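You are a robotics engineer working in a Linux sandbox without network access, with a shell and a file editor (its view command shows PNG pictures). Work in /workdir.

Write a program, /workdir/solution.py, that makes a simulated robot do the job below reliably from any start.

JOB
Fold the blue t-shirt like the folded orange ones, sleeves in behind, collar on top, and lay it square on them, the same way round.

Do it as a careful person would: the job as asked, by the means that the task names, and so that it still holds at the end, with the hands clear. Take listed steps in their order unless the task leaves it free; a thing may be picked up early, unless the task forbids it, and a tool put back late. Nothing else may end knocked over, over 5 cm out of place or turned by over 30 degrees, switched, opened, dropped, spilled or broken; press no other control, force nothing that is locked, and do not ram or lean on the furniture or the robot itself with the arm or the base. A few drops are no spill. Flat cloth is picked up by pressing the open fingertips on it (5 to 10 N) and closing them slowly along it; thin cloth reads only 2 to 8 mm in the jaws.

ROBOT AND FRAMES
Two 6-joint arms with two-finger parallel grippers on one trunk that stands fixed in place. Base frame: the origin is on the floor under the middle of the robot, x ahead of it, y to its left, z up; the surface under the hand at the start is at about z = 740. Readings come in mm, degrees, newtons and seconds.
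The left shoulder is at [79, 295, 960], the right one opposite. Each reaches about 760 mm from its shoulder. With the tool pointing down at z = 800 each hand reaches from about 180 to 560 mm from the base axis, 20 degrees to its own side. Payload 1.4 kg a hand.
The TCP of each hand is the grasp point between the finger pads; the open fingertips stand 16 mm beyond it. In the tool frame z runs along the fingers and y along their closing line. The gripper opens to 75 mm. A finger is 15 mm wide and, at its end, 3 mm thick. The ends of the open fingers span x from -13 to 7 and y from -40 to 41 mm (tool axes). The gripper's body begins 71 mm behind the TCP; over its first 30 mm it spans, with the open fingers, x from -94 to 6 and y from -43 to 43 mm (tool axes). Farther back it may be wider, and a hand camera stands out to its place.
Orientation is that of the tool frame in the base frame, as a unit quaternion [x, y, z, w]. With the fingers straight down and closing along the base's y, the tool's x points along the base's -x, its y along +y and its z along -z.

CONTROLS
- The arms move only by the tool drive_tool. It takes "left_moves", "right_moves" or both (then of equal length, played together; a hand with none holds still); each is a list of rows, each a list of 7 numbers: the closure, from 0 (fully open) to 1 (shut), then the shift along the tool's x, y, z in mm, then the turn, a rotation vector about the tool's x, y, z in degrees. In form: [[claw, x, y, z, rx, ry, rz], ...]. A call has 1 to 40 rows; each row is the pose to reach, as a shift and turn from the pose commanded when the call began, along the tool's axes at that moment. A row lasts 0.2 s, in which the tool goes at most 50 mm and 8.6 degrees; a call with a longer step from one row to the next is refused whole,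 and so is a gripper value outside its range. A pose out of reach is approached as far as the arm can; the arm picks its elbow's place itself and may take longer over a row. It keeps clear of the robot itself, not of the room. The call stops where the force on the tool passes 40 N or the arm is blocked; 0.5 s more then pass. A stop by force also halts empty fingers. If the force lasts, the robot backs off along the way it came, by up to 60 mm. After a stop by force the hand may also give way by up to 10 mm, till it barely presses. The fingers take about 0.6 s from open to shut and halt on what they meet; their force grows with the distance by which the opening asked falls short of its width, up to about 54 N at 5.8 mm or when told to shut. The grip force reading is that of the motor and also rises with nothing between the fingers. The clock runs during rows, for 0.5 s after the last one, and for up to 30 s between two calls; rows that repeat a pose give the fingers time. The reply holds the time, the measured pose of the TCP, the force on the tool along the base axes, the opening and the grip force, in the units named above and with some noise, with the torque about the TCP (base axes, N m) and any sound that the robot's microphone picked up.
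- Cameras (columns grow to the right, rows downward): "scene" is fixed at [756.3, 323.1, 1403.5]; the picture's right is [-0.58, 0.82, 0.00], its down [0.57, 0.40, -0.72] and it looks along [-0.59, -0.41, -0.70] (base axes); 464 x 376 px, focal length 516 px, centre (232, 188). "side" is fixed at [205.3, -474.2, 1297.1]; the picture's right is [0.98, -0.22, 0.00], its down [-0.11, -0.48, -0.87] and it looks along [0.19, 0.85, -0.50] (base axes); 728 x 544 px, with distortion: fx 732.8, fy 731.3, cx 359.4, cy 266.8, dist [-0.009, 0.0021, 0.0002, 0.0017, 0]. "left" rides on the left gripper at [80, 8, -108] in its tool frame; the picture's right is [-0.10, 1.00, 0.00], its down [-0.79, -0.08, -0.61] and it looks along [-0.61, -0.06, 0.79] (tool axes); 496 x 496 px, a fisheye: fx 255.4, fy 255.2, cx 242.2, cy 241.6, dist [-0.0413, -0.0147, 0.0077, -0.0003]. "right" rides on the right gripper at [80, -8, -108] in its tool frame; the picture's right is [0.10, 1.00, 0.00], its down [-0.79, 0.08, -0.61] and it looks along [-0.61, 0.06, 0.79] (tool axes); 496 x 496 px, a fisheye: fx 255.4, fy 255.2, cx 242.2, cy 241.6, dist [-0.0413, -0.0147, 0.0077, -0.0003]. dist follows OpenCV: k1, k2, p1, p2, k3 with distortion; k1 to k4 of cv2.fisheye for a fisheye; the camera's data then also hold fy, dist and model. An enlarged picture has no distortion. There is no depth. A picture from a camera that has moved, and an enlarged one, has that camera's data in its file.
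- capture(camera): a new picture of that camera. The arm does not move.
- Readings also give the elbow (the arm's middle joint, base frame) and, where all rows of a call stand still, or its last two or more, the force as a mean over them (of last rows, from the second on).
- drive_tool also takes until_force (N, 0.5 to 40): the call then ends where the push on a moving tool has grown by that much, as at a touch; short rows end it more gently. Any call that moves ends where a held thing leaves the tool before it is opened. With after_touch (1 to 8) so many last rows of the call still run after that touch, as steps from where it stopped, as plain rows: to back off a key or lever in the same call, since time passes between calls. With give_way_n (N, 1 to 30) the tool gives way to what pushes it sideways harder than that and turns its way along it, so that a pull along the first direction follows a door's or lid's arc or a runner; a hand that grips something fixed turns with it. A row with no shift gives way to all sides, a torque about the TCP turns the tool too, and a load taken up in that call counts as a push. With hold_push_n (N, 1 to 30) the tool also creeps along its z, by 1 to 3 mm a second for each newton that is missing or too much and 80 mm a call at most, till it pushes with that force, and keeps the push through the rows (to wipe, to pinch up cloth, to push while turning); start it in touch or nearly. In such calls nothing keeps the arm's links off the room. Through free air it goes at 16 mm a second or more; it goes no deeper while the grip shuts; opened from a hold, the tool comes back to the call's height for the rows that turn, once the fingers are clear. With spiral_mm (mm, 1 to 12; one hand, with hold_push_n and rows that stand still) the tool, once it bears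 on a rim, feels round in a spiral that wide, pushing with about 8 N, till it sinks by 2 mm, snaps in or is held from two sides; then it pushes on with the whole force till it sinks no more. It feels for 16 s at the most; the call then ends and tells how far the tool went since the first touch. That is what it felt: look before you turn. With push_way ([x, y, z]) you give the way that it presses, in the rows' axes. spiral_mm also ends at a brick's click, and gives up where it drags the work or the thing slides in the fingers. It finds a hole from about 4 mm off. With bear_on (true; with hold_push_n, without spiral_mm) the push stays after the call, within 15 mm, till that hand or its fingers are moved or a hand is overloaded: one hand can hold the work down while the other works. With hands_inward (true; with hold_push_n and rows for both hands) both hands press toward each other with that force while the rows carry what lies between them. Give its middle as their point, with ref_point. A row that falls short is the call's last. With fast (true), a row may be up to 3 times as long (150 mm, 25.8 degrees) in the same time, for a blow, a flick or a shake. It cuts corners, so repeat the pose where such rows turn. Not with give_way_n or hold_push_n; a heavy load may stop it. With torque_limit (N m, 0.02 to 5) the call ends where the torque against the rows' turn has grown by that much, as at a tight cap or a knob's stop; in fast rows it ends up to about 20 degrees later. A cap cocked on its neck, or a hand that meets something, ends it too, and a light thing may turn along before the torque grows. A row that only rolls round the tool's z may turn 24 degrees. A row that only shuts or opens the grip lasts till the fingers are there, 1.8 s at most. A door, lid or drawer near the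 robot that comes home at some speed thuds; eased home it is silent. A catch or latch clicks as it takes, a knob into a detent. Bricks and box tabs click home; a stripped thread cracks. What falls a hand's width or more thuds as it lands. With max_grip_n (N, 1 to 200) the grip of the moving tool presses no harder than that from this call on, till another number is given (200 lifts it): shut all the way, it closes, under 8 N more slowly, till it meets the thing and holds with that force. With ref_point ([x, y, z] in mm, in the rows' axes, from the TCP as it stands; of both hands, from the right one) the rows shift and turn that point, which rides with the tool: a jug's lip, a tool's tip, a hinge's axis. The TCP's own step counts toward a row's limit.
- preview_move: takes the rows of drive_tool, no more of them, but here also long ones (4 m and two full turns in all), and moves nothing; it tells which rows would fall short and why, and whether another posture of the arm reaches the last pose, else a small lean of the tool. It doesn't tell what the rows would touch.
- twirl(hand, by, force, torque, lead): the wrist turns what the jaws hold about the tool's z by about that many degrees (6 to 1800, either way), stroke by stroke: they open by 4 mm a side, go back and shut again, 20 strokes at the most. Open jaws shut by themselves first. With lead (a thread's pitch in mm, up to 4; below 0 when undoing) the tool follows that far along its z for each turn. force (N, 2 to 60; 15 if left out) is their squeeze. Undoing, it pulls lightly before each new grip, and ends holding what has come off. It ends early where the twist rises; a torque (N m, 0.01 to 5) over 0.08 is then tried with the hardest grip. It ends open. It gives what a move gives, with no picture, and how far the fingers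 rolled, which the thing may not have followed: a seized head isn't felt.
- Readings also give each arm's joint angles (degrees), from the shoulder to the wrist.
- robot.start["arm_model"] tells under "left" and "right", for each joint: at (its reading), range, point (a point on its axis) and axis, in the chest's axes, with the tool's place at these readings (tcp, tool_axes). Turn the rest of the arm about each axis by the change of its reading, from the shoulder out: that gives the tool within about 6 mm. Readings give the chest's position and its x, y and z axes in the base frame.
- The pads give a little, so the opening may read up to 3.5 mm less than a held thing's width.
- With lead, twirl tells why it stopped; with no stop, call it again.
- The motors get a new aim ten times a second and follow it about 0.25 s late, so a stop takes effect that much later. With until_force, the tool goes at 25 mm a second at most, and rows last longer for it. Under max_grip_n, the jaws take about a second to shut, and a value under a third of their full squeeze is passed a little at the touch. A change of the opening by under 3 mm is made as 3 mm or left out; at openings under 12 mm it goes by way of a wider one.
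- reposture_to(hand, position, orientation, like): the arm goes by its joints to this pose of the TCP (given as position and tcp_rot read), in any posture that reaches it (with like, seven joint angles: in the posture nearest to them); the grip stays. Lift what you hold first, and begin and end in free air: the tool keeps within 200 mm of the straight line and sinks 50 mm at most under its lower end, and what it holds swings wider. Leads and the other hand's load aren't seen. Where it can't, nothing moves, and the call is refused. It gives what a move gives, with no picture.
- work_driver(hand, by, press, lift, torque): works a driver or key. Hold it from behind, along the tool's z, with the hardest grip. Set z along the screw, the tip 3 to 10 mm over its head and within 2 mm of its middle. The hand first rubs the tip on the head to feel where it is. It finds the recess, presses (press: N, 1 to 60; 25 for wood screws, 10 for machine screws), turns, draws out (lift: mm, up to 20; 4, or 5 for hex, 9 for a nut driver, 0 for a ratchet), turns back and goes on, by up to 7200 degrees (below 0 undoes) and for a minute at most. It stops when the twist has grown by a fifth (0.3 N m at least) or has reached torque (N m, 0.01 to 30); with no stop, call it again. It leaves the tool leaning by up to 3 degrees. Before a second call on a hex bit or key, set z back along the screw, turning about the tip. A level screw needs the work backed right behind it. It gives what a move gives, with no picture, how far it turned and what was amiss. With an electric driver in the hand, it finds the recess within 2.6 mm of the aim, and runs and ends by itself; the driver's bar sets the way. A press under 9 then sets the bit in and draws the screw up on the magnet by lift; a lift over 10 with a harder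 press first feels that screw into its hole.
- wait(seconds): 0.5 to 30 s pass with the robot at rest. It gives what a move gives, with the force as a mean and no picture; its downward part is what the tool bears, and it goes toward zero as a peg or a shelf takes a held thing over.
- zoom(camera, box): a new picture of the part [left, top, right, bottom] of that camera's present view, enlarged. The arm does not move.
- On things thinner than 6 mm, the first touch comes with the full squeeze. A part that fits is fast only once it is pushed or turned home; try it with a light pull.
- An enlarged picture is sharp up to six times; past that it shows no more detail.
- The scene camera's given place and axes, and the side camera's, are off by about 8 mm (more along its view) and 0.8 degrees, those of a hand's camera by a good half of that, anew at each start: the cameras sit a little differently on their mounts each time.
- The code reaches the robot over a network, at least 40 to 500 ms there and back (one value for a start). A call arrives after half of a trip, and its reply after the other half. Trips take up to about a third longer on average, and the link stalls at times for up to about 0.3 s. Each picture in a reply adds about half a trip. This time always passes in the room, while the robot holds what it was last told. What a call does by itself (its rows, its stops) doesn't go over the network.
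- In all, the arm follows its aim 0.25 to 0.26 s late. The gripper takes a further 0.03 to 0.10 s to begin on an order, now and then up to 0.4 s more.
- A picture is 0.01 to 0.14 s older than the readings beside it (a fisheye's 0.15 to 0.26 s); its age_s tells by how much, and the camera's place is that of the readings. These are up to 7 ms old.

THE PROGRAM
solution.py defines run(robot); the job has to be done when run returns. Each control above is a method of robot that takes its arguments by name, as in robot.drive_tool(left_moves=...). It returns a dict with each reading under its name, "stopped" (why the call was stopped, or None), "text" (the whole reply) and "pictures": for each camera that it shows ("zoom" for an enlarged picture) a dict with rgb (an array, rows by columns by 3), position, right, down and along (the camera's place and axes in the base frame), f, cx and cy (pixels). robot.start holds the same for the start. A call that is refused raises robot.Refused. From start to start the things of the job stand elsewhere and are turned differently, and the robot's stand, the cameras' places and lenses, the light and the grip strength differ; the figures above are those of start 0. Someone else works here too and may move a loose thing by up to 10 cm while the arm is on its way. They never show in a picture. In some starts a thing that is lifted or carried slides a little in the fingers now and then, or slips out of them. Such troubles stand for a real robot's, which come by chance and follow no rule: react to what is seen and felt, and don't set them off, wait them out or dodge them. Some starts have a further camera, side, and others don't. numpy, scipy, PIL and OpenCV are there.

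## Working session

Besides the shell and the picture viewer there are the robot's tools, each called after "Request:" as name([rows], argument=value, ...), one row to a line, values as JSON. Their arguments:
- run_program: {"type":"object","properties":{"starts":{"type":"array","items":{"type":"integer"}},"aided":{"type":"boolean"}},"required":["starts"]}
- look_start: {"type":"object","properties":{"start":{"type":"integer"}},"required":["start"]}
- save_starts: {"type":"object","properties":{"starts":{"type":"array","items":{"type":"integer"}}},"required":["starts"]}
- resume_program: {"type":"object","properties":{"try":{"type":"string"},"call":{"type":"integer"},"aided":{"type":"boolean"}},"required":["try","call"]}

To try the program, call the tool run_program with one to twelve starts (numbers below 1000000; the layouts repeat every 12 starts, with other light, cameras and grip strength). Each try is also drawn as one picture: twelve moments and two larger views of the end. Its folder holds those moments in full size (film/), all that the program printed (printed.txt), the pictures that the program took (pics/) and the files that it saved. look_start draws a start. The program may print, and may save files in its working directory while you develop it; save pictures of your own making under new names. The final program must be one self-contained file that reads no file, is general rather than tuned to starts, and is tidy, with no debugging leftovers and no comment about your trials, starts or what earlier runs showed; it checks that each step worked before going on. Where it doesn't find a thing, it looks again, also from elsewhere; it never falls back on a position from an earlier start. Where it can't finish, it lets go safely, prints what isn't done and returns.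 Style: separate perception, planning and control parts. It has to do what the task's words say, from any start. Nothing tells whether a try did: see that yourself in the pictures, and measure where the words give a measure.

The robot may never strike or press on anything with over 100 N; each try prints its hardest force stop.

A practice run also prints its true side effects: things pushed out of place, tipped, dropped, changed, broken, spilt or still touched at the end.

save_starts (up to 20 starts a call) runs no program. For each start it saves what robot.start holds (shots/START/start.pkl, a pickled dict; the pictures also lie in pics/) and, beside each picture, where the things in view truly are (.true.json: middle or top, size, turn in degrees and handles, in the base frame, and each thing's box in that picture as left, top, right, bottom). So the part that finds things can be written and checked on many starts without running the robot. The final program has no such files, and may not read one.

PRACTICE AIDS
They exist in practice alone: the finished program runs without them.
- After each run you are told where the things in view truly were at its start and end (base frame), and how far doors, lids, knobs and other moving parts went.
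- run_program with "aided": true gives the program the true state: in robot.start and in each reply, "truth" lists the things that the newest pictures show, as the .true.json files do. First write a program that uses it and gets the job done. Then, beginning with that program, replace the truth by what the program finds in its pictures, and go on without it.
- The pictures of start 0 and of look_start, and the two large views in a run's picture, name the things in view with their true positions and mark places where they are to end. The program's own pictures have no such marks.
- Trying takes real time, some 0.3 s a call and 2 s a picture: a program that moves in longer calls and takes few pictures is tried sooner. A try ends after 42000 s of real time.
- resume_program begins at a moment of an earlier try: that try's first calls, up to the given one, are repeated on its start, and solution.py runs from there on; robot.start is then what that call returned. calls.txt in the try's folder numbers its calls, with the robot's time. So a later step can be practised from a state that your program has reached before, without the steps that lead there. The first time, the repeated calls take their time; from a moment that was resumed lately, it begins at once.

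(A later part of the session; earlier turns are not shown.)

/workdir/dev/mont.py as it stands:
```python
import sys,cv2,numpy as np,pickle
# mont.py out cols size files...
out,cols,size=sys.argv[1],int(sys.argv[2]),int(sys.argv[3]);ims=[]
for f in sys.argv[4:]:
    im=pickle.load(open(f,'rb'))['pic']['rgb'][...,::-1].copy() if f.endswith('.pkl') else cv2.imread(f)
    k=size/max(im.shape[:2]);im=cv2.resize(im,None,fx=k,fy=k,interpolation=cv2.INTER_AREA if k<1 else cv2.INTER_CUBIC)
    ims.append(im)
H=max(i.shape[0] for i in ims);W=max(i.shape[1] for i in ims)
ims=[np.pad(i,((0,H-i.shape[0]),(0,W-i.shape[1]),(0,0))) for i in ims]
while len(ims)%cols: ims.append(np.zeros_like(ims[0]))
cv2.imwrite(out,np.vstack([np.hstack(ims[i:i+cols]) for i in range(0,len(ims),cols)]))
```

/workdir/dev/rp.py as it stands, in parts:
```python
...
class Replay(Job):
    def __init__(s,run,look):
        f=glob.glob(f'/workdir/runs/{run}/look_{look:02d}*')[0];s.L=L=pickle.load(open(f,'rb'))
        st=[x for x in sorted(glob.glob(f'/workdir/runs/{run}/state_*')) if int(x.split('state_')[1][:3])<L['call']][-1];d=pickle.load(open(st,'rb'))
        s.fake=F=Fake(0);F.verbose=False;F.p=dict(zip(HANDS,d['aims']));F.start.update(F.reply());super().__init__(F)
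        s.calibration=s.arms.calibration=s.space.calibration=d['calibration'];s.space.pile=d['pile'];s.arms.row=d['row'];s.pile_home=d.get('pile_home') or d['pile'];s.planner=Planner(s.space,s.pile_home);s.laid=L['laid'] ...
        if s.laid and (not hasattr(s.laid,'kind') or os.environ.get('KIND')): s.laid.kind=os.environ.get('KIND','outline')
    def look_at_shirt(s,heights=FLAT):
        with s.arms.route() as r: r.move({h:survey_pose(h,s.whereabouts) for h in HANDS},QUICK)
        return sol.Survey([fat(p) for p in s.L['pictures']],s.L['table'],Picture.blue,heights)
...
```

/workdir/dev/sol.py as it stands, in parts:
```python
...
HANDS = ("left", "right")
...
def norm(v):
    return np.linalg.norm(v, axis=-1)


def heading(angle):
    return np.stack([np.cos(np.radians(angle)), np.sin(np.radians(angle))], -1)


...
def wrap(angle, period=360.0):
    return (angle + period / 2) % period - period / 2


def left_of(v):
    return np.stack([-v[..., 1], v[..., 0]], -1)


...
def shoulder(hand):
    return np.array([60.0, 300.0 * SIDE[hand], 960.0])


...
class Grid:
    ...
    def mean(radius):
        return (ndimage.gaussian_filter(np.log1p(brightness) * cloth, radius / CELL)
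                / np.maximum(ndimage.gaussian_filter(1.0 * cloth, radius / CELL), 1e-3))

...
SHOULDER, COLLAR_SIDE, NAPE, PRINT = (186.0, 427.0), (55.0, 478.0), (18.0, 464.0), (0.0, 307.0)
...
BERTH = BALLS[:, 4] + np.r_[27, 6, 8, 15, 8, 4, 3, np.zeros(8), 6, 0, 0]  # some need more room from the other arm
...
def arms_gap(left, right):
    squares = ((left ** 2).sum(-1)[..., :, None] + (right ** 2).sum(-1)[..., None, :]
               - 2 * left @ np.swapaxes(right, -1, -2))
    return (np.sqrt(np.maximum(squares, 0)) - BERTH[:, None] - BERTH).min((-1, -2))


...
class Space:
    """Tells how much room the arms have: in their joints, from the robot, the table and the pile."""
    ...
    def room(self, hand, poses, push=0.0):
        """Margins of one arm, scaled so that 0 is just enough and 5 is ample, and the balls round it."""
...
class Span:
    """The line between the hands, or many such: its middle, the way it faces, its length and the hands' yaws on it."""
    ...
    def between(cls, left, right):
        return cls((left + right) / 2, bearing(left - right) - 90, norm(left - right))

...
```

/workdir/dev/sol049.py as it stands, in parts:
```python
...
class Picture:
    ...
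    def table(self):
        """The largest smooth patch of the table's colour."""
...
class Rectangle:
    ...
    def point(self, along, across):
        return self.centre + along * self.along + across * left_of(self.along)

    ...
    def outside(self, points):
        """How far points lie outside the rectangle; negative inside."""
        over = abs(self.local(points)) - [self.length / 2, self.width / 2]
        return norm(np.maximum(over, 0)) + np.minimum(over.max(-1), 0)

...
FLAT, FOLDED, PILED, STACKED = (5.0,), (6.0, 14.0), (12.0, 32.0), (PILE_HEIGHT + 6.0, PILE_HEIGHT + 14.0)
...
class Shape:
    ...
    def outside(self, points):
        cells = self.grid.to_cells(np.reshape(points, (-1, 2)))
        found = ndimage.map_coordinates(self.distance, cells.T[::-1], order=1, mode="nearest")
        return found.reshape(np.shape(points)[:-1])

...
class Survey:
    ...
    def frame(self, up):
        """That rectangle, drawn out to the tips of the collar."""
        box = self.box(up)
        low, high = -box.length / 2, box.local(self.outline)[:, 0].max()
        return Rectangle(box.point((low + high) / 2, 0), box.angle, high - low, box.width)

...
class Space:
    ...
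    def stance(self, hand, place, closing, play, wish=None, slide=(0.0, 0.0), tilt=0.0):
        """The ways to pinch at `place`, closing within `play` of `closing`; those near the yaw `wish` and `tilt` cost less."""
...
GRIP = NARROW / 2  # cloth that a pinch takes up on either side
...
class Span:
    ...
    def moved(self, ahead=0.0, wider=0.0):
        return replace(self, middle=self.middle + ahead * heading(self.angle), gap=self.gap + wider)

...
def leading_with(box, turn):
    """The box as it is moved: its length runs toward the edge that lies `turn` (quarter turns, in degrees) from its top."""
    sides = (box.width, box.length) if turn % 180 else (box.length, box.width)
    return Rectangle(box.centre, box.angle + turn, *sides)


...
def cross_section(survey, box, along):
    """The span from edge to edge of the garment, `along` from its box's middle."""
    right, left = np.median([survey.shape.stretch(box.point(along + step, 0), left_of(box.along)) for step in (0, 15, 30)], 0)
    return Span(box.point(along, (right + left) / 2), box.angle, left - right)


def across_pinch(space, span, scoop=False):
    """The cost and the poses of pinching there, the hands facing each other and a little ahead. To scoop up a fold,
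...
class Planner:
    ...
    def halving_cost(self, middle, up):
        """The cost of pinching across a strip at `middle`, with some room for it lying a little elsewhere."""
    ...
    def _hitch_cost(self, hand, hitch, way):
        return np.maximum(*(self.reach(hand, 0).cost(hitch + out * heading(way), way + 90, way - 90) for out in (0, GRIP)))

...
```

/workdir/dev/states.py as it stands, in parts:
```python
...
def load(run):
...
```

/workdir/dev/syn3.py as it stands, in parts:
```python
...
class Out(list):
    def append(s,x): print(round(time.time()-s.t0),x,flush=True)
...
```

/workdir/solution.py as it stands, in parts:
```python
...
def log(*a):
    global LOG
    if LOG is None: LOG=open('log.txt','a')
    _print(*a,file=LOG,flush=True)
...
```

View /workdir/runs/049_start224/film.png

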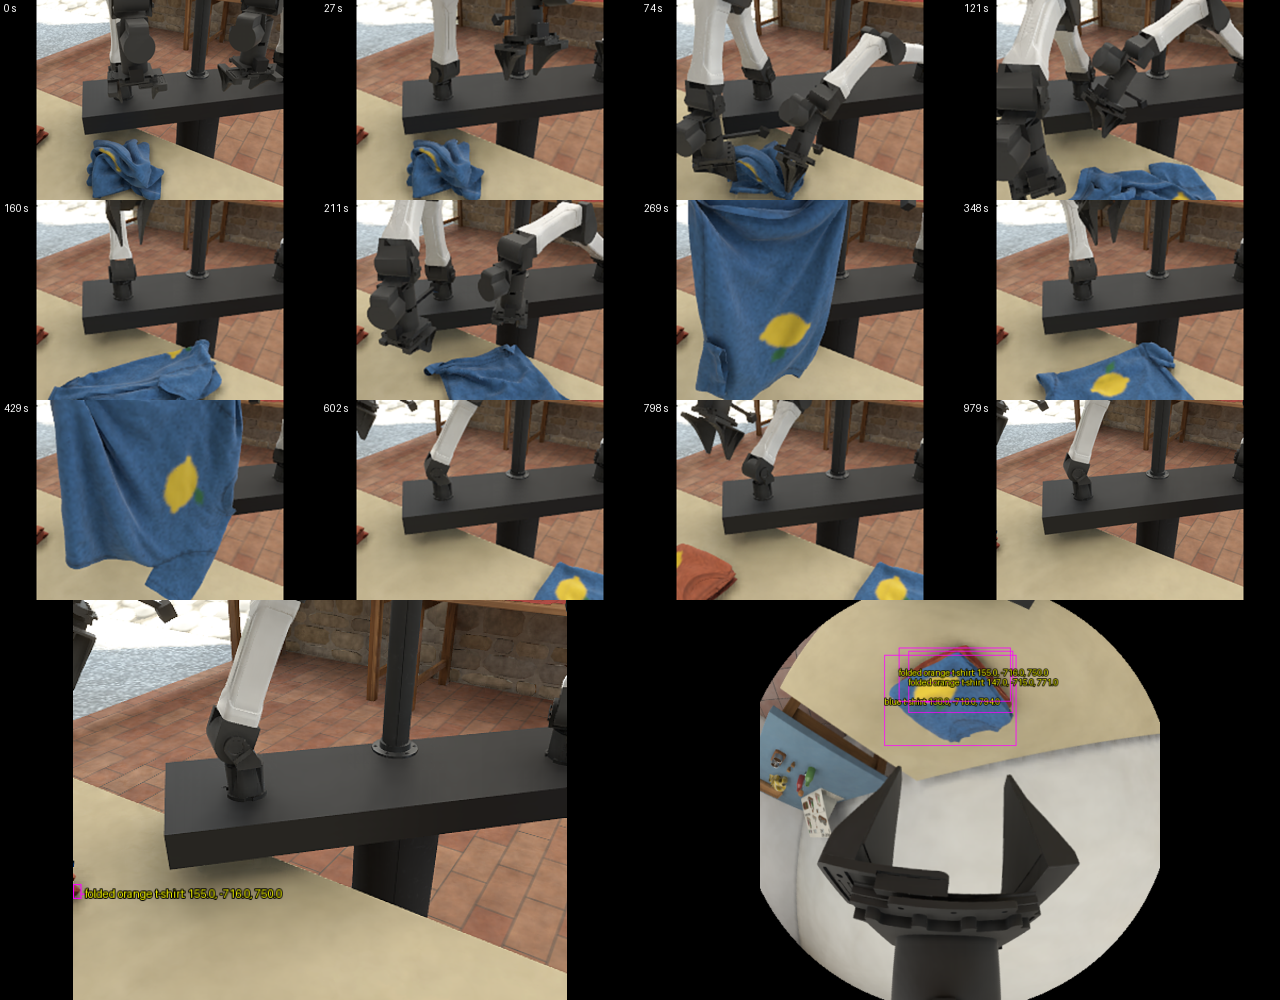

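```bash
cd /workdir/dev; cat > shv2.py <<'EOF'
"steered pushes: planned vs got in the push's frame"
import sys,re,glob,numpy as np
from sol import heading,left_of,wrap,shoulder,unit
num=lambda s:np.array([float(x) for x in re.findall(r'-?\d+\.?\d*',s)])
D=[]
for run in sys.argv[1:]:
  for d in sorted(glob.glob(f'/workdir/runs/{run}*')):
    L=[l for l in open(d+'/log.txt') if l.startswith('>>')]
    for i,l in enumerate(L):
        if not l.startswith('>> shove Pusher'): continue
        m=re.match(r".*hand='(\w+)', width=([\d.]+), tilt=(-?\d+), lean=(\d+).* from (.*) to (.*) goal (.*?W\d+) (\[.*?\]) (\[.*\])",l)
        a,b=num(m[5]),num(m[6]);p0,p1=num(m[8]),num(m[9])
        nx=[x for x in L[i+1:i+14] if x.startswith(('>> pile c','>> under','>> shove','>> PRINT'))]
        if not nx or nx[0].startswith(('>> shove','>> PRINT')): continue
        c=num(nx[0]);loaded=nx[0].startswith('>> under')
        way=min((a[2]+t for t in(0,90,180,270)),key=lambda w:-heading(w)@(a[:2]-p0[:2]));w=way+(b[2]-a[2])/2
        u=heading(w);v=left_of(u);s=np.sign(v@(a[:2]-shoulder(m[1])[:2]));v=v*s
        D.append((d[14:].replace('start',''),loaded,float(m[2])>0,(b-a)[:2]@u,(b-a)[:2]@v,s*(b[2]-a[2]),(c[:2]-b[:2])@u,(c[:2]-b[:2])@v,s*wrap(c[2]-b[2]),wrap(way-a[2])))
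for loaded in(0,1):
  for st in(1,0):
    X=np.array([r[3:] for r in D if r[1]==loaded and r[2]==st]);print('loaded',loaded,'steer',st,len(X),'mean err',X[:,3:6].mean(0).round(1),'sd',X[:,3:6].std(0).round(1))
    A=np.c_[np.ones(len(X)),X[:,:3]];k=np.linalg.lstsq(A,X[:,3:6],rcond=None)[0];print(k.T.round(2).tolist(),(X[:,3:6]-A@k).std(0).round(1))
for r in D:
    if r[1] and int(r[0][4:7])%12 in(4,8): print(r[0],'S' if r[2] else 'b',np.round(r[3:]).astype(int).tolist())
EOF
python3 shv2.py 043 044 045 046 047 048 049
```

```text
loaded 0 steer 1 43 mean err [-2.8  1.5 -2.2] sd [ 7.  11.2  3.2]
[[-1.63, -0.04, -0.18, -0.33], [0.33, -0.01, -0.35, -0.01], [0.5, -0.03, -0.07, -0.12]] [5.  6.5 2.4]
loaded 0 steer 0 55 mean err [-7.2  2.1  0.3] sd [11.2  6.8  6.5]
[[-3.56, -0.07, -0.18, -0.03], [0.46, 0.02, -0.15, 0.29], [-0.74, 0.04, 0.15, 0.28]] [10.8  4.9  3.6]
loaded 1 steer 1 14 mean err [-5.8  8.6 -1.2] sd [6.9 8.1 2.1]
[[-5.21, 0.02, 0.16, 0.12], [1.43, 0.04, -0.36, 0.08], [-0.49, 0.0, 0.0, 0.09]] [6.7 5.  1.4]
loaded 1 steer 0 10 mean err [-4.7 -6.2 -4.3] sd [7.5 4.8 5.5]
[[10.01, -0.24, 0.31, -0.35], [9.88, -0.06, -0.38, 0.58], [2.49, -0.05, 0.11, 0.31]] [5.7 2.2 2.1]
049_220 S [162, 0, -38, -5, 0, -2, -90]
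049_220 S [59, -7, -3, -2, 2, -3, 90]
049_220 S [243, 26, -58, -18, 6, -4, -90]
049_220 S [120, -12, 11, -11, 15, 0, -90]
049_224 b [115, -25, -38, -18, -11, -16, -90]
049_224 S [163, -18, -23, -13, 12, -4, -90]
049_224 S [220, -46, -10, -13, 27, 0, -90]
049_224 S [71, -23, 17, -17, 22, 4, -90]
```

```bash
cd /workdir/runs; grep -h "^>> PRINT [a-z ]*:" 049_*/log.txt | grep -v "nothing blue" | cut -c1-260 | sort | uniq -c; cd 049_start220; awk '/STEP spread call 452/,/STEP spread call 473/' log.txt | grep "^#.*drive\|HOLD\|pinch\|PREVIEW" | cut -c1-250;  awk '/STEP spread call 805/,/STEP spread call 818/' log.txt | grep "^#.*drive\|HOLD\|pinch\|PREVIEW\|TEXT" | cut -c1-330
```

```text
      3 >> PRINT halve: the edge of the shirt is out of reach
      1 >> PRINT letting go: left hand would fall short: row 3, 4, 5 (row 3: the arm would meet the other arm; short by 12.0 mm and 2.0 degrees; no clear posture reaches the last pose from here; it does with the tool turned by [-26.0, 2.0, 16.0] degrees about the base
      1 >> PRINT letting go: left hand would fall short: row 4, 5 (row 4: the arm would meet the other arm; short by 24.0 mm and 1.0 degrees; no clear posture reaches the last pose from here; it does with the tool turned by [-13.0, -15.0, 23.0] degrees about the base 
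      1 >> PRINT spread: a hand fell short
      1 >> PRINT spread: a pinch came up empty
      1 >> PRINT spread: left hand would fall short: row 2 (row 2: the arm would meet the other arm; short by 4.0 mm and 0.0 degrees; another posture of the arm reaches the last pose)
      1 >> PRINT spread: left hand would fall short: row 9 (row 9: the arm would meet the other arm; short by 11.0 mm and 1.0 degrees; another posture of the arm reaches the last pose)
      1 >> PRINT spread: the arms have no room for this move
#454 drive_tool t=730.5 real=1/4878 rows=8 {'fast': True} L [252, 174, 1120] F[0, 0, -1] w39.7 R [302, -298, 1124] F[-1, -1, -1] w39.7 
>> HOLD seam 1.6 rank 1 up -1.0 ['l'] gap 325 slack True lay [340, -360] 15.0 338 3.6 None | first [('seam', 1.5), ('seam', 1.6), ('seam', 2.0), ('seam', 2.0), ('seam', 2.1)]
PREVIEW left hand would fall short: row 9 (row 9: the arm would meet the other arm; short by 11.0 mm and 1.0 degrees; another posture of the arm reaches the last pose)
>> pinch ('l', [305, -220, -125, 40], 'err', [-54, 391, 363], 39.7) ('r', [599, -83, 25, 35], 'err', [-313, -225, 364], 39.7)
#461 drive_tool t=740.9 real=1/4894 rows=4 {'fast': False} L [252, 174, 1118] F[0, -1, 1] w74.7 R [302, -300, 1122] F[1, 1, 1] w74.9 
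#463 drive_tool t=742.4 real=1/4895 rows=4 {'fast': False} L [251, 174, 1123] F[0, 1, -2] w74.7 R [303, -291, 1125] F[-1, -1, -2] w74.9 
>> HOLD seam 1.7 rank 1 up -1.0 ['l'] gap 324 slack True lay [340, -360] 15.0 338 3.6 None | first [('seam', 1.5), ('seam', 1.7), ('seam', 2.0), ('seam', 2.0), ('seam', 2.1)]
#469 drive_tool t=757.3 real=32/4941 rows=22 {'fast': True} L [323, -219, 765] F[0, 1, 8] w4.6 R [608, -73, 771] F[1, 0, 8] w8.0 
>> pinch ('l', [302, -222, -125, 40], 'err', [4, -2, 6], 4.6) ('r', [596, -85, 25, 35], 'err', [8, -6, 8], 8.0)
PREVIEW left hand would fall short: row 2 (row 2: the arm would meet the other arm; short by 4.0 mm and 0.0 degrees; another posture of the arm reaches the last pose)
PREVIEW left hand would fall short: row 3, 4, 5 (row 3: the arm would meet the other arm; short by 12.0 mm and 2.0 degrees; no clear posture reaches the last pose from here; it does with the tool turned by [-26.0, 2.0, 16.0] degrees about the base ax
#473 drive_tool t=759.5 real=13/4959 rows=5 {'fast': True} L [321, -188, 885] F[-7, 5, -2] w75.0 R [608, -106, 888] F[-8, -2, -3] w74.9 
#807 drive_tool t=1278.3 real=1/7825 rows=8 {'fast': True} L [249, 174, 1122] F[0, 0, -2] w40.1 R [306, -293, 1124] F[0, -1, -2] w40.1 
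>> HOLD seam 1.8 rank 1 up -1.0 ['l'] gap 317 slack True lay [340, -360] 15.0 338 3.6 None | first [('seam', 1.5), ('seam', 1.8), ('seam', 2.0), ('seam', 2.0), ('seam', 2.1)]
#813 drive_tool t=1293.7 real=22/7862 rows=22 {'fast': True} L [322, -205, 765] F[3, -1, 7] w3.4 R [595, -58, 768] F[-2, -1, 8] w3.4 
>> pinch ('l', [298, -203, -125, 40], 'err', [8, -6, 6], 3.4) ('r', [585, -69, 25, 35], 'err', [6, -5, 6], 3.4)
#815 drive_tool t=1294.8 real=8/7871 rows=12 {'fast': True} L [315, -197, 798] F[-1, -1, -2] w3.4 R [583, -60, 811] F[9, 4, -3] w3.4 
    TEXT left hand out of reach, approached as far as the arm can: row 2 (row 2: the arm would meet the other arm; short by 11.0 mm and 1.0 degrees)
PREVIEW left hand would fall short: row 4, 5 (row 4: the arm would meet the other arm; short by 24.0 mm and 1.0 degrees; no clear posture reaches the last pose from here; it does with the tool turned by [-13.0, -15.0, 23.0] degrees about the base axes)
#818 drive_tool t=1296.6 real=6/7879 rows=5 {'fast': False} L [314, -166, 896] F[4, -7, -1] w75.0 R [587, -85, 899] F[0, -1, -2] w75.0 
```

```bash
cd /workdir; sed -n 1,215p src/d_plan.py
```

```text
# ======================================================================================
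# Planning: where the arms can be, and routes for both of them
# ======================================================================================

SHELF_LOW, SHELF_HIGH = np.array([-200.0, -437.0, 600.0]), np.array([163.0, 437.0, 862.0])
MAST, MAST_RADIUS, UPPER_ARM_RADIUS = np.array([-40.0, 0.0]), 27.0, 48.0
# Balls that wrap an arm: the link that carries each, its place from that link's end, and its radius.
BALLS = np.array([[1, 0, 0, 0, 51], [1, 0, 0, -100, 48], [2, -200, 0, -8, 34], [2, -155, -10, -3, 32], [2, -101, -5, 4, 27],
                  [2, -51, -11, -1, 27], [2, 12, -10, -3, 42], [3, 2, 3, -7, 38], [3, 64, 5, -1, 42],
                  [4, -10, 42, -76, 20], [4, -10, -51, -68, 16], [4, -88, 35, -84, 12], [4, -88, -52, -78, 12],
                  [4, -40, 0, -121, 30], [4, 33, 0, -123, 12], [4, 83, 8, -130, 18],
                  [4, -2, 35, -15, 12], [4, -7, -34, -18, 14]], float)
ABOVE_FINGERS = slice(0, -2)
BERTH = BALLS[:, 4] + np.r_[27, 6, 8, 15, 8, 4, 3, np.zeros(8), 6, 0, 0]  # some need more room from the other arm
PINCH_FORCE, FIRM_FORCE, DRAG_FORCE = 7.0, 9.5, 13.0


class Unreachable(Failure):
    """The arms cannot go where a plan wants them."""


def arm_balls(hand, q):
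    points, axes = arm_chain(hand, q)
    links, places = BALLS[:, 0].astype(int), BALLS[:, 1:4] * [1, SIDE[hand], 1]
    return points[..., links, :] + (axes[..., links, :, :] @ places[..., None])[..., 0]


def body_gap(hand, balls):
    """How far an arm keeps from the shelf that carries it, from the mast and from its own upper arm."""
    shelf = norm(np.maximum(np.maximum(SHELF_LOW - balls, balls - SHELF_HIGH), 0))
    gaps = np.minimum(shelf, norm(balls[..., :2] - MAST) - MAST_RADIUS)
    out, way = balls - shoulder(hand), balls[..., :1, :] - shoulder(hand)
    share = np.clip((out * way).sum(-1) / (way * way).sum(-1), -0.4, 1)
    own = np.where(BALLS[:, 0] > 2, norm(out - share[..., None] * way) - UPPER_ARM_RADIUS, np.inf)
    return (np.minimum(gaps, own) - BALLS[:, 4]).min(-1)


def arms_gap(left, right):
    squares = ((left ** 2).sum(-1)[..., :, None] + (right ** 2).sum(-1)[..., None, :]
               - 2 * left @ np.swapaxes(right, -1, -2))
    return (np.sqrt(np.maximum(squares, 0)) - BERTH[:, None] - BERTH).min((-1, -2))


def lean_share(height):
    """How much of a slope may go into leaning: none for a pinch, little near the table."""
    return np.clip(height / 120, 0.3, 1.0) if height else 0.0


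def sloping(hand, points, yaws, slopes, share):
    """Poses whose fingers slope away from the shoulder."""
    off = np.radians(outward(hand, points) - yaws)
    tilts = slopes * (np.cos(off) if share else 1.0)
    return np.stack(np.broadcast_arrays(*np.moveaxis(points, -1, 0), yaws, tilts, share * slopes * np.sin(off)), -1)


@dataclass
class Stance:
    """Poses of a hand at one place, with what each costs and the balls round the arm as it touches and as it presses."""
    poses: np.ndarray
    costs: np.ndarray
    balls: np.ndarray


class Space:
    """Tells how much room the arms have: in their joints, from the robot, the table and the pile."""

    def __init__(self, calibration, pile=None):
        self.calibration, self.pile = calibration, pile
        self.caution = 0.0  # added to the room between the arms, after the robot has found it too little

    def room(self, hand, poses, push=0.0):
        """Margins of one arm, scaled so that 0 is just enough and 5 is ample, and the balls round it."""
        joints = joints_for(hand, poses)
        readings = joints - self.calibration.errors[hand][:6]
        if push:
            joints = readings = readings + yielding(hand, joints, [0, 0, -push])
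        balls = arm_balls(hand, (joints + readings) / 2)
        below = balls[..., 2] - TABLE_Z + 8 * push
        if self.pile:
            below = np.minimum(below, np.maximum(below - PILE_HEIGHT, self.pile.outside(balls)))
        gaps = [(body_gap(hand, arm_balls(hand, readings)) - 4) / 2,
                ((below - BALLS[:, 4])[..., ABOVE_FINGERS].min(-1) - 4) / 2]
        return np.concatenate([joint_margins(readings) - 2, np.stack(gaps, -1)], -1), balls

    def margins(self, poses):
        """All margins for poses of both hands, which stand side by side in the last axis but one."""
        (left, left_balls), (right, right_balls) = (self.room(hand, poses[..., i, :]) for i, hand in enumerate(HANDS))
        return np.concatenate([left, right, (arms_gap(left_balls, right_balls)[..., None] - 6) / 4], -1)

    def ground(self, place):
        return PILE_HEIGHT if self.pile and self.pile.outside(place) < 5 else 0.0

    def settle(self, hand, place, height, yaw):
        """The pose at this place and yaw that slopes just enough to leave the arm room."""
        slopes = np.arange(0.0, 86.0, 5.0)
        poses = sloping(hand, at_height(place, height), natural_yaw(hand, place, yaw), slopes, lean_share(height))
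        return poses[np.argmax(np.minimum(self.room(hand, poses)[0].min(-1), 9) - slopes / 30)]

    def settle_both(self, places, height, yaws, wished_tilts):
        """Likewise for two hands so near that they could meet. A change of tilt wrings the cloth, and worse if the
        fingers turn away from the other hand; a lean only bends it."""
        tilts, leans = (a.ravel() for a in np.meshgrid(np.arange(-50.0, 81, 5), lean_share(height) * np.arange(-70.0, 71, 7)))
        stances = []
        for hand, place, other, yaw, wish in zip(HANDS, places, places[::-1], yaws, wished_tilts):
            poses = np.stack(np.broadcast_arrays(*at_height(place, height), yaw, tilts, leans), -1)
            margins, balls = self.room(hand, poses)
            inward = (tilts - wish) * np.sign(heading(yaw) @ (other - place))
            costs = (np.maximum(inward / 30, -inward / 15) ** 2 + (leans / 70) ** 2
                     + (np.maximum(7 - margins.min(-1), 0) / 3) ** 2 + np.maximum(2 - margins.min(-1), 0) ** 2)
            best = np.argsort(costs)[:130]
            stances.append(Stance(poses[best], costs[best], balls[best]))
        left, right = stances
        costs = left.costs[:, None] + right.costs + (np.maximum(36 - arms_gap(left.balls[:, None], right.balls), 0) / 14) ** 2
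        i, j = np.unravel_index(costs.argmin(), costs.shape)
        return {"left": left.poses[i], "right": right.poses[j]}

    def stance(self, hand, place, closing, play, wish=None, slide=(0.0, 0.0), tilt=0.0):
        """The ways to pinch at `place`, closing within `play` of `closing`; those near the yaw `wish` and `tilt` cost less."""
        turns = np.arange(-play, play + 1, 10.0 if play > 15 else 5.0)
        senses, turns, tilts = (a.ravel() for a in np.meshgrid([-90, 90], turns, np.arange(-15 if tilt else 0, 46, 5.0)))
        ground = self.ground(place)
        poses = sloping(hand, at_height(place, ground), natural_yaw(hand, place, closing + senses + turns), 0, 0)
        poses[:, TILT] = tilts
        (free, balls), (pressed, pressed_balls) = self.room(hand, poses), self.room(hand, poses, PINCH_FORCE)
        finger = (norm(slide) or OPENING / 2) * heading(poses[:, YAW] + 90)  # a hand slides so that one finger stays put
        fingertips = place - slide + np.multiply.outer([1, -1], finger)
        least = np.minimum(np.minimum(free, pressed).min(-1), -self.calibration.table.outside(fingertips).max(0) / 2)
        if any(slide):
            least = np.minimum(least, self.room(hand, poses - np.r_[slide, 0, 0, 0, 0])[0].min(-1))
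        if self.pile and not ground:
            least = np.minimum(least, (self.pile.outside(balls[:, -2:]).min(-1) - 14) / 2)
        costs = abs(tilts - tilt) / 45 + (turns / (play + 10)) ** 2 + np.maximum(6 - least, 0) / 4
        if wish is not None:
            costs += np.clip(abs(wrap(poses[:, YAW] - wish)) - play, 0, 70) / 40
        good = np.nonzero(least > 1.5)[0]
        good = good[np.argsort(costs[good])[:140]]
        return Stance(poses[good], costs[good], np.stack([balls[good], pressed_balls[good]], 1))

    def together(self, places, closings, play, wishes=(None, None), slide=(0.0, 0.0), tilts=(0.0, 0.0)):
        """The cost and the poses of the best way for both hands to pinch at once; no poses if there is none."""
        left, right = (self.stance(*asked, play, wish, slide, tilt)
                       for *asked, wish, tilt in zip(HANDS, places, closings, wishes, tilts))
        gaps = arms_gap(left.balls[:, None], right.balls).min(-1)
        costs = np.where(gaps > 13 + self.caution, left.costs[:, None] + right.costs + np.maximum(25 - gaps, 0) / 12, np.inf)
        if not np.isfinite(costs).any():
            return np.inf, None
        i, j = np.unravel_index(costs.argmin(), costs.shape)
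        return costs[i, j], {"left": left.poses[i], "right": right.poses[j]}


class Reach:
    """A table of the room that an arm has, by place and direction, in the best of some poses."""

    GRID, STEP = Grid((-210, -1020), (840, 1050), 30.0), 15.0

    def __init__(self, space, hand, poses_for, push=0.0):
        ways = np.arange(0.0, 360.0 + self.STEP, self.STEP)
        near = abs(norm(self.GRID.points - shoulder(hand)[:2]) - 480) < 350
        self.table = np.full((*self.GRID.shape, len(ways)), -30.0)
        for poses in poses_for(self.GRID.points[near][:, None], ways):
            self.table[near] = np.maximum(self.table[near], space.room(hand, poses, push)[0].min(-1))

    def cost(self, places, *ways):
        """Nothing where the arm has ample room in one of these directions, and much where it has none."""
        cells = np.moveaxis(self.GRID.to_cells(np.atleast_2d(places)), -1, 0)[::-1]
        margin = np.max([ndimage.map_coordinates(self.table, np.broadcast_arrays(*cells, way % 360 / self.STEP),
                                                 order=1, mode="nearest") for way in ways], 0)
        return np.maximum(6 - margin, 0) / 5 + 1.5 * np.clip(2.5 - margin, 0, 12)


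@functools.lru_cache(None)
def bare_space(calibration):
    return Space(calibration)


@functools.lru_cache(None)
def holding_reach(space, hand, height):
    """The reach, by yaw, of a hand that holds cloth at this height or pinches it on the table."""
    def poses_for(places, yaws):
        for slope in (0.0, 15.0, 30.0, 45.0, 60.0) if height < 100 else (40.0, 60.0, 80.0):
            yield sloping(hand, at_height(places, height), yaws, slope, lean_share(height))

    return Reach(space, hand, poses_for, 0.0 if height else PINCH_FORCE)


ROW_SECONDS = 0.2
TURN_SPEED, LADEN_TURN_SPEED = 100.0, 60.0  # degrees per second; the soft wrists trail in quick turns
CLOSE_GAP = 170.0  # hands nearer to each other than this would wring cloth out of the jaws in quick turns


def lifted(pose, by):
    return pose + [0, 0, by, 0, 0, 0]


def placed(pose, place, height):
    return np.r_[at_height(place, height), pose[3:]]


@dataclass
class Row:
    """Both hands' poses, openings and downward pushes at the end of one row of the drive."""
    poses: np.ndarray
    widths: np.ndarray
    pushes: np.ndarray


class Route:
    """A path of both hands, put together leg by leg; `rows` bends it to where the arms can be."""

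    def __init__(self, space, start):
        self.space = space
        self.wish, self.slack, self.legs = [start.poses], [np.zeros((2, 6))], []
        self.widths, self.pushes = start.widths.copy(), np.zeros((2, 3))
```

```bash
cd /workdir/dev; cat > crs.py <<'EOF'
import sys,re,glob,pickle
from sol import *
num=lambda s:np.array([float(x) for x in re.findall(r'-?\d+\.?\d*',s)])
R=[]
for run in sys.argv[1:]:
  for d in sorted(glob.glob(f'/workdir/runs/{run}*')):
    L=[l for l in open(d+'/log.txt') if l.startswith('>>')];st=sorted(glob.glob(d+'/state_*'))
    if not st: continue
    try: S=Space(pickle.load(open(st[0],'rb'))['calibration'])
    except Exception: continue
    for i,l in enumerate(L):
        if not l.startswith('>> pinch') or not L[i-1].startswith('>> HOLD'): continue
        v=num(l);P=[np.array([v[k],v[k+1],740,v[k+2],v[k+3],0]) for k in(0,8)]
        a=Span.between(P[0][:2],P[1][:2]).angle
        g=min(arms_gap(*(S.room(h,p,f)[1] for h,p in zip(HANDS,P))) for f in(0,7))
        bad=any('other arm' in x or 'fell short' in x for x in L[i+1:i+3])
        if g<45:
            A,B=(S.room(h,p)[1] for h,p in zip(HANDS,P));G=norm(A[:,None]-B)-BERTH[:,None]-BERTH
            R.append((round(g),d[14:].replace('start',''),round(wrap(a)),[int(x) for x in np.unravel_index(G.argmin(),G.shape)],'BAD' if bad else ''))
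print(*sorted(R),sep='\n')
EOF
python3 crs.py 045 046 047 048 049 | head -40; WHY=1 timeout 300 python3 rp.py 049_start220 67 halve 2>&1 | tail -8 | cut -c1-200
```

```text
(13, '049_225', -90, [0, 6], '')
(15, '049_221', -110, [0, 6], '')
(19, '049_220', 110, [8, 0], '')
(20, '049_219', -105, [0, 6], '')
(21, '049_226', -90, [0, 8], '')
(22, '048_209', -105, [0, 6], '')
(22, '049_227', -100, [3, 6], '')
(23, '048_184', 115, [6, 0], '')
(23, '049_220', 115, [6, 3], 'BAD')
(24, '048_184', 90, [6, 1], '')
(24, '048_185', -115, [0, 6], '')
(24, '048_188', 114, [8, 0], '')
(24, '048_196', 101, [6, 0], '')
(24, '048_196', 120, [6, 3], '')
(24, '049_217', -31, [6, 8], '')
(24, '049_219', -97, [0, 8], '')
(24, '049_219', -95, [5, 8], '')
(24, '049_219', -86, [0, 6], '')
(24, '049_220', 115, [6, 0], '')
(24, '049_227', -100, [0, 8], '')
(25, '048_182', -51, [7, 8], '')
(25, '048_184', 92, [6, 1], '')
(25, '048_196', 79, [6, 1], '')
(25, '048_196', 115, [6, 0], '')
(25, '048_196', 120, [6, 3], 'BAD')
(25, '048_197', -120, [3, 6], '')
(25, '048_197', -74, [0, 6], '')
(25, '048_208', 115, [8, 5], '')
(25, '049_217', -90, [3, 6], '')
(25, '049_220', 60, [8, 0], '')
(25, '049_220', 115, [6, 3], 'BAD')
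(25, '049_222', -85, [3, 6], '')
(25, '049_222', -85, [3, 6], '')
(25, '049_223', -90, [0, 6], '')
(25, '049_224', 110, [6, 0], '')
(25, '049_225', -85, [0, 8], '')
(25, '049_225', -48, [12, 10], '')
(25, '049_226', -89, [5, 8], '')
(25, '049_227', -100, [3, 6], '')
(26, '048_181', -86, [0, 6], '')
  File "/workdir/dev/sol.py", line 2272, in haul
    return self._tow(hand, [(hitch + run * heading(way + off), 16.0, trailed(way, way + off, run, box))
           ~~~~~~~~~^^^^^^^^^^^^^^^^^^^^^^^^^^^^^^^^^^^^^^^^^^^^^^^^^^^^^^^^^^^^^^^^^^^^^^^^^^^^^^^^^^^
                            for run in (distance + GRIP / 2) * np.array([0, 0.1, 0.4, 0.7, 1])])
                            ^^^^^^^^^^^^^^^^^^^^^^^^^^^^^^^^^^^^^^^^^^^^^^^^^^^^^^^^^^^^^^^^^^^^
  File "/workdir/dev/sol.py", line 2280, in _tow
    raise Unreachable("the edge of the shirt is out of reach")
sol.Unreachable: the edge of the shirt is out of reach
```

```bash
cd /workdir/dev; cat > /tmp/t.py <<'EOF'
from rp import *
J=Replay('049_start220',67);S=J.look_at_shirt(FOLDED);B=S.frame(S.print_centre-S.centre);sp=J.space;P=J.planner
for turn in(0,180):
    box=leading_with(B,turn);h=box.point(box.length/2-GRIP,0)
    print(turn,h,sp.calibration.table.outside(h+np.outer([0,1,2],GRIP*box.along)),[(len(sp.stance(k,h,box.angle,20,None,-GRIP*box.along).costs),len(sp.stance(k,h,box.angle,20).costs),P._hitch_cost(k,h[None],box.angle)) for k in HANDS])
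w=cross_section(S,B,B.length/2-246).moved(wider=-68);print(w)
for a,wd in((0,0),(0,8),(7,15),(14,25),(0,25),(0,35)): print(a,wd,across_pinch(sp,w.moved(a,wd)))
print(P.halving_cost(w.middle,w.angle))
EOF
PYTHONPATH=. python3 /tmp/t.py 2>&1 | cut -c1-200; grep "HOLD fold" ../runs/049_start220/log.txt | cut -c1-130
```

```text
Traceback (most recent call last):
  File "/tmp/t.py", line 1, in <module>
    from rp import *
  File "/workdir/dev/rp.py", line 3, in <module>
    from fake import *
  File "/workdir/dev/fake.py", line 2, in <module>
    from kit import *
  File "/workdir/dev/kit.py", line 3, in <module>
    from sol import *
  File "/workdir/dev/sol.py", line 7, in <module>
    import cv2
ModuleNotFoundError: No module named 'cv2'
>> HOLD fold 0.3 rank 0 up -1.0 ['l'] gap 399 slack True lay [360, -200] 0.0 364 4.9 left | first [('fold', 0.3), ('seam', 2.0), (
>> HOLD fold 2.0 rank 0 up -1.0 ['l'] gap 395 slack True lay [540, -300] 30.0 -367 10.0 left | first [('fold', 2.0), ('hem', 3.4),
>> HOLD fold 0.2 rank 0 up -1.0 ['l'] gap 406 slack True lay [340, -200] 0.0 377 5.9 left | first [('fold', 0.2), ('seam', 2.8), (
>> HOLD fold 0.6 rank 0 up -1.0 ['l'] gap 411 slack True lay [540, -280] 30.0 -380 10.2 left | first [('fold', 0.6), ('seam', 2.6)
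```

```bash
cd /workdir/dev; cp /tmp/t.py t_x.py; python3 t_x.py 2>&1 | cut -c1-200; grep -h -A3 "^>> tow" ../runs/04[3-9]*/log.txt | grep "^>> tow" | cut -c1-120
```

```text
   box c[466, -302] a127.7 L458 W173 ragged 24 -11
   frame c[464, -298] a127.7 L466 W173
0 [ 338.2 -135.7] [-40.1 -12.9  14.4] [(0, 38, array([0.])), (0, 27, array([0.]))]
180 [ 589.2 -461. ] [-273.5 -246.2 -218.9] [(0, 0, array([25.2])), (13, 21, array([0.]))]
Span(middle=array([ 473.6, -307.2]), angle=np.float64(127.65421089083125), gap=np.float64(99.0), yaws=(0.0, 0.0), limit=105.0, floor=0.0, tilts=(0.0, 0.0), toes=None, low_limit=180.0)
0 0 (inf, None)
0 8 (inf, None)
7 15 (inf, None)
14 25 (inf, None)
0 25 (inf, None)
0 35 (inf, None)
inf
>> tow right [([351, -182], 16, 121), ([373, -152], 16, 115), ([440, -63], 16, 98), ([507, 27], 16, 86), ([574, 117], 16
>> tow left [([405, 11], 16, -89), ([415, 8], 16, -87), ([445, 1], 16, -81), ([475, -6], 16, -76), ([505, -14], 16, -71)
>> tow left [([342, -134], 16, 119), ([350, -116], 16, 116), ([373, -63], 16, 108), ([397, -9], 16, 101), ([420, 44], 16
>> tow left [([425, 36], 16, -87), ([427, 32], 16, -87), ([434, 21], 16, -86), ([441, 10], 16, -84), ([448, -1], 16, -83
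>> tow left [([404, -4], 16, -86), ([414, -3], 16, -84), ([445, -1], 16, -78), ([476, 2], 16, -73), ([507, 4], 16, -67)]
```

```bash
cd /workdir/dev; cat > t_x.py <<'EOF'
import sys;sys.argv=['x','043','044','045','046','047','048','049']
import glob,re
for run in sys.argv[1:]:
  for d in sorted(glob.glob(f'/workdir/runs/{run}*')):
    L=[l for l in open(d+'/log.txt') if l.startswith('>>') or 'drive_tool' in l];step=''
    for i,l in enumerate(L):
        if l.startswith('>> STEP'): step=l.split()[2]
        if l.startswith('>> pinch') and step in('halve','stack','inspect'):
            t=[float(x) for x in re.findall(r'\], ([\d.]+)\)',l)]
            nx=[x for x in L[i:i+25] if x.startswith('>> packet_flaw')]
            if len(t)==2 and nx and (min(t)<5.3 or 'crease' in nx[0] and int(nx[0].split()[-1])>600):
                print(d[14:],step,t,[re.findall(r' w([\d.]+)',x) for x in L[i+1:i+4] if x[0]=='#'][:1],re.findall(r"'err', (\[.*?\])",l),re.sub(r'bounds.*\]\]','',nx[0][15:].strip()))
EOF
python3 t_x.py | cut -c1-220; cd ../runs; python3 ../dev/mont.py /tmp/m.png 5 380 049_start222/top_0[89]* 049_start222/top_4[67]* 049_start222/top_2[57]*blue.png $(grep -B12 "crease 919" 048_start181/log.txt | grep -o "LOOK [0-9a-z_]*" | sed 's/LOOK /048_start181\/top_/;s/$/.png/')  $(grep -B12 "crease 794" 048_start208/log.txt | grep -o "LOOK [0-9a-z_]*" | sed 's/LOOK /048_start208\/top_/;s/$/.png/')
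```

```text
043_start160 halve [7.8, 6.9] [['4.5', '6.3']] ['[0, -1, 4]', '[-1, -4, 9]'] 5.83 w [207, 226, 241, 240, 230]  out 8 fill 0.87 print [-46, -32] crease 2331
043_start173 halve [4.7, 5.9] [['4.2', '4.5']] ['[3, -1, -2]', '[3, 2, 11]'] 2.06 w [194, 203, 214, 232, 184]  out 23 fill 0.84 print [-54, 19] crease 825
048_start181 halve [6.6, 6.6] [['40.0', '40.3']] ['[6, 9, 0]', '[3, -4, 5]'] 2.3 w [190, 208, 222, 225, 177]  out 11 fill 0.9 print [-42, -13] crease 919
048_start191 stack [6.8, 3.4] [['40.1', '40.3']] ['[9, -2, 7]', '[-6, 1, 5]'] 1.21 w [196, 210, 222, 235, 242]  out 11 fill 0.88 print [-55, 9] crease 0
048_start196 inspect [8.7, 7.5] [['40.3', '40.0']] ['[-27, 0, -14]', '[-21, -4, 11]'] 1.88 w [193, 215, 230, 227, 187]  out 16 fill 0.84 print [-99, 2] crease 625
048_start208 halve [6.6, 6.9] [['39.9', '39.6']] ['[0, -4, 6]', '[1, 4, 6]'] 1.98 w [196, 214, 231, 241, 217]  out 28 fill 0.84 print [-43, -6] crease 794
049_start222 halve [8.1, 7.0] [['39.6', '40.0']] ['[-3, 0, -1]', '[0, 3, 3]'] 2.66 w [191, 200, 211, 219, 177]  out 8 fill 0.87 print [-49, -16] crease 1062
049_start222 stack [6.7, 3.3] [['5.2', '3.0']] ['[4, 2, 6]', '[-1, 2, 5]'] 0.84 w [189, 205, 222, 227, 230]  out 10 fill 0.87 print [-61, -6] crease 81
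049_start222 inspect [7.4, 3.0] [['40.0', '40.0']] ['[-9, -3, 6]', '[-7, -4, 1]'] 1.71 w [191, 218, 242, 251, 194]  out 17 fill 0.8 print [-79, -2] crease 581
049_start222 halve [5.2, 4.8] [['5.2', '4.4']] ['[5, 18, 0]', '[1, -4, 2]'] 3.31 w [188, 216, 213, 222, 214]  out 8 fill 0.87 print [-52, -1] crease 1325
049_start224 halve [5.2, 6.7] [['39.6', '40.3']] ['[3, -7, 10]', '[1, 2, 3]'] 0.7 w [186, 189, 195, 197, 194]  out 7 fill 0.92 print [-46, 6] crease 19
049_start227 inspect [6.4, 5.2] [['40.3', '39.7']] ['[-3, -1, 9]', '[-10, -2, 1]'] 1.51 w [200, 231, 245, 227, 188]  out 11 fill 0.84 print [-90, -6] crease 531
049_start227 inspect [4.9, 8.1] [['39.7', '39.7']] ['[-2, 1, 7]', '[-6, -3, 1]'] 1.02 w [189, 209, 227, 234, 221]  out 9 fill 0.87 print [-70, -7] crease 125
```

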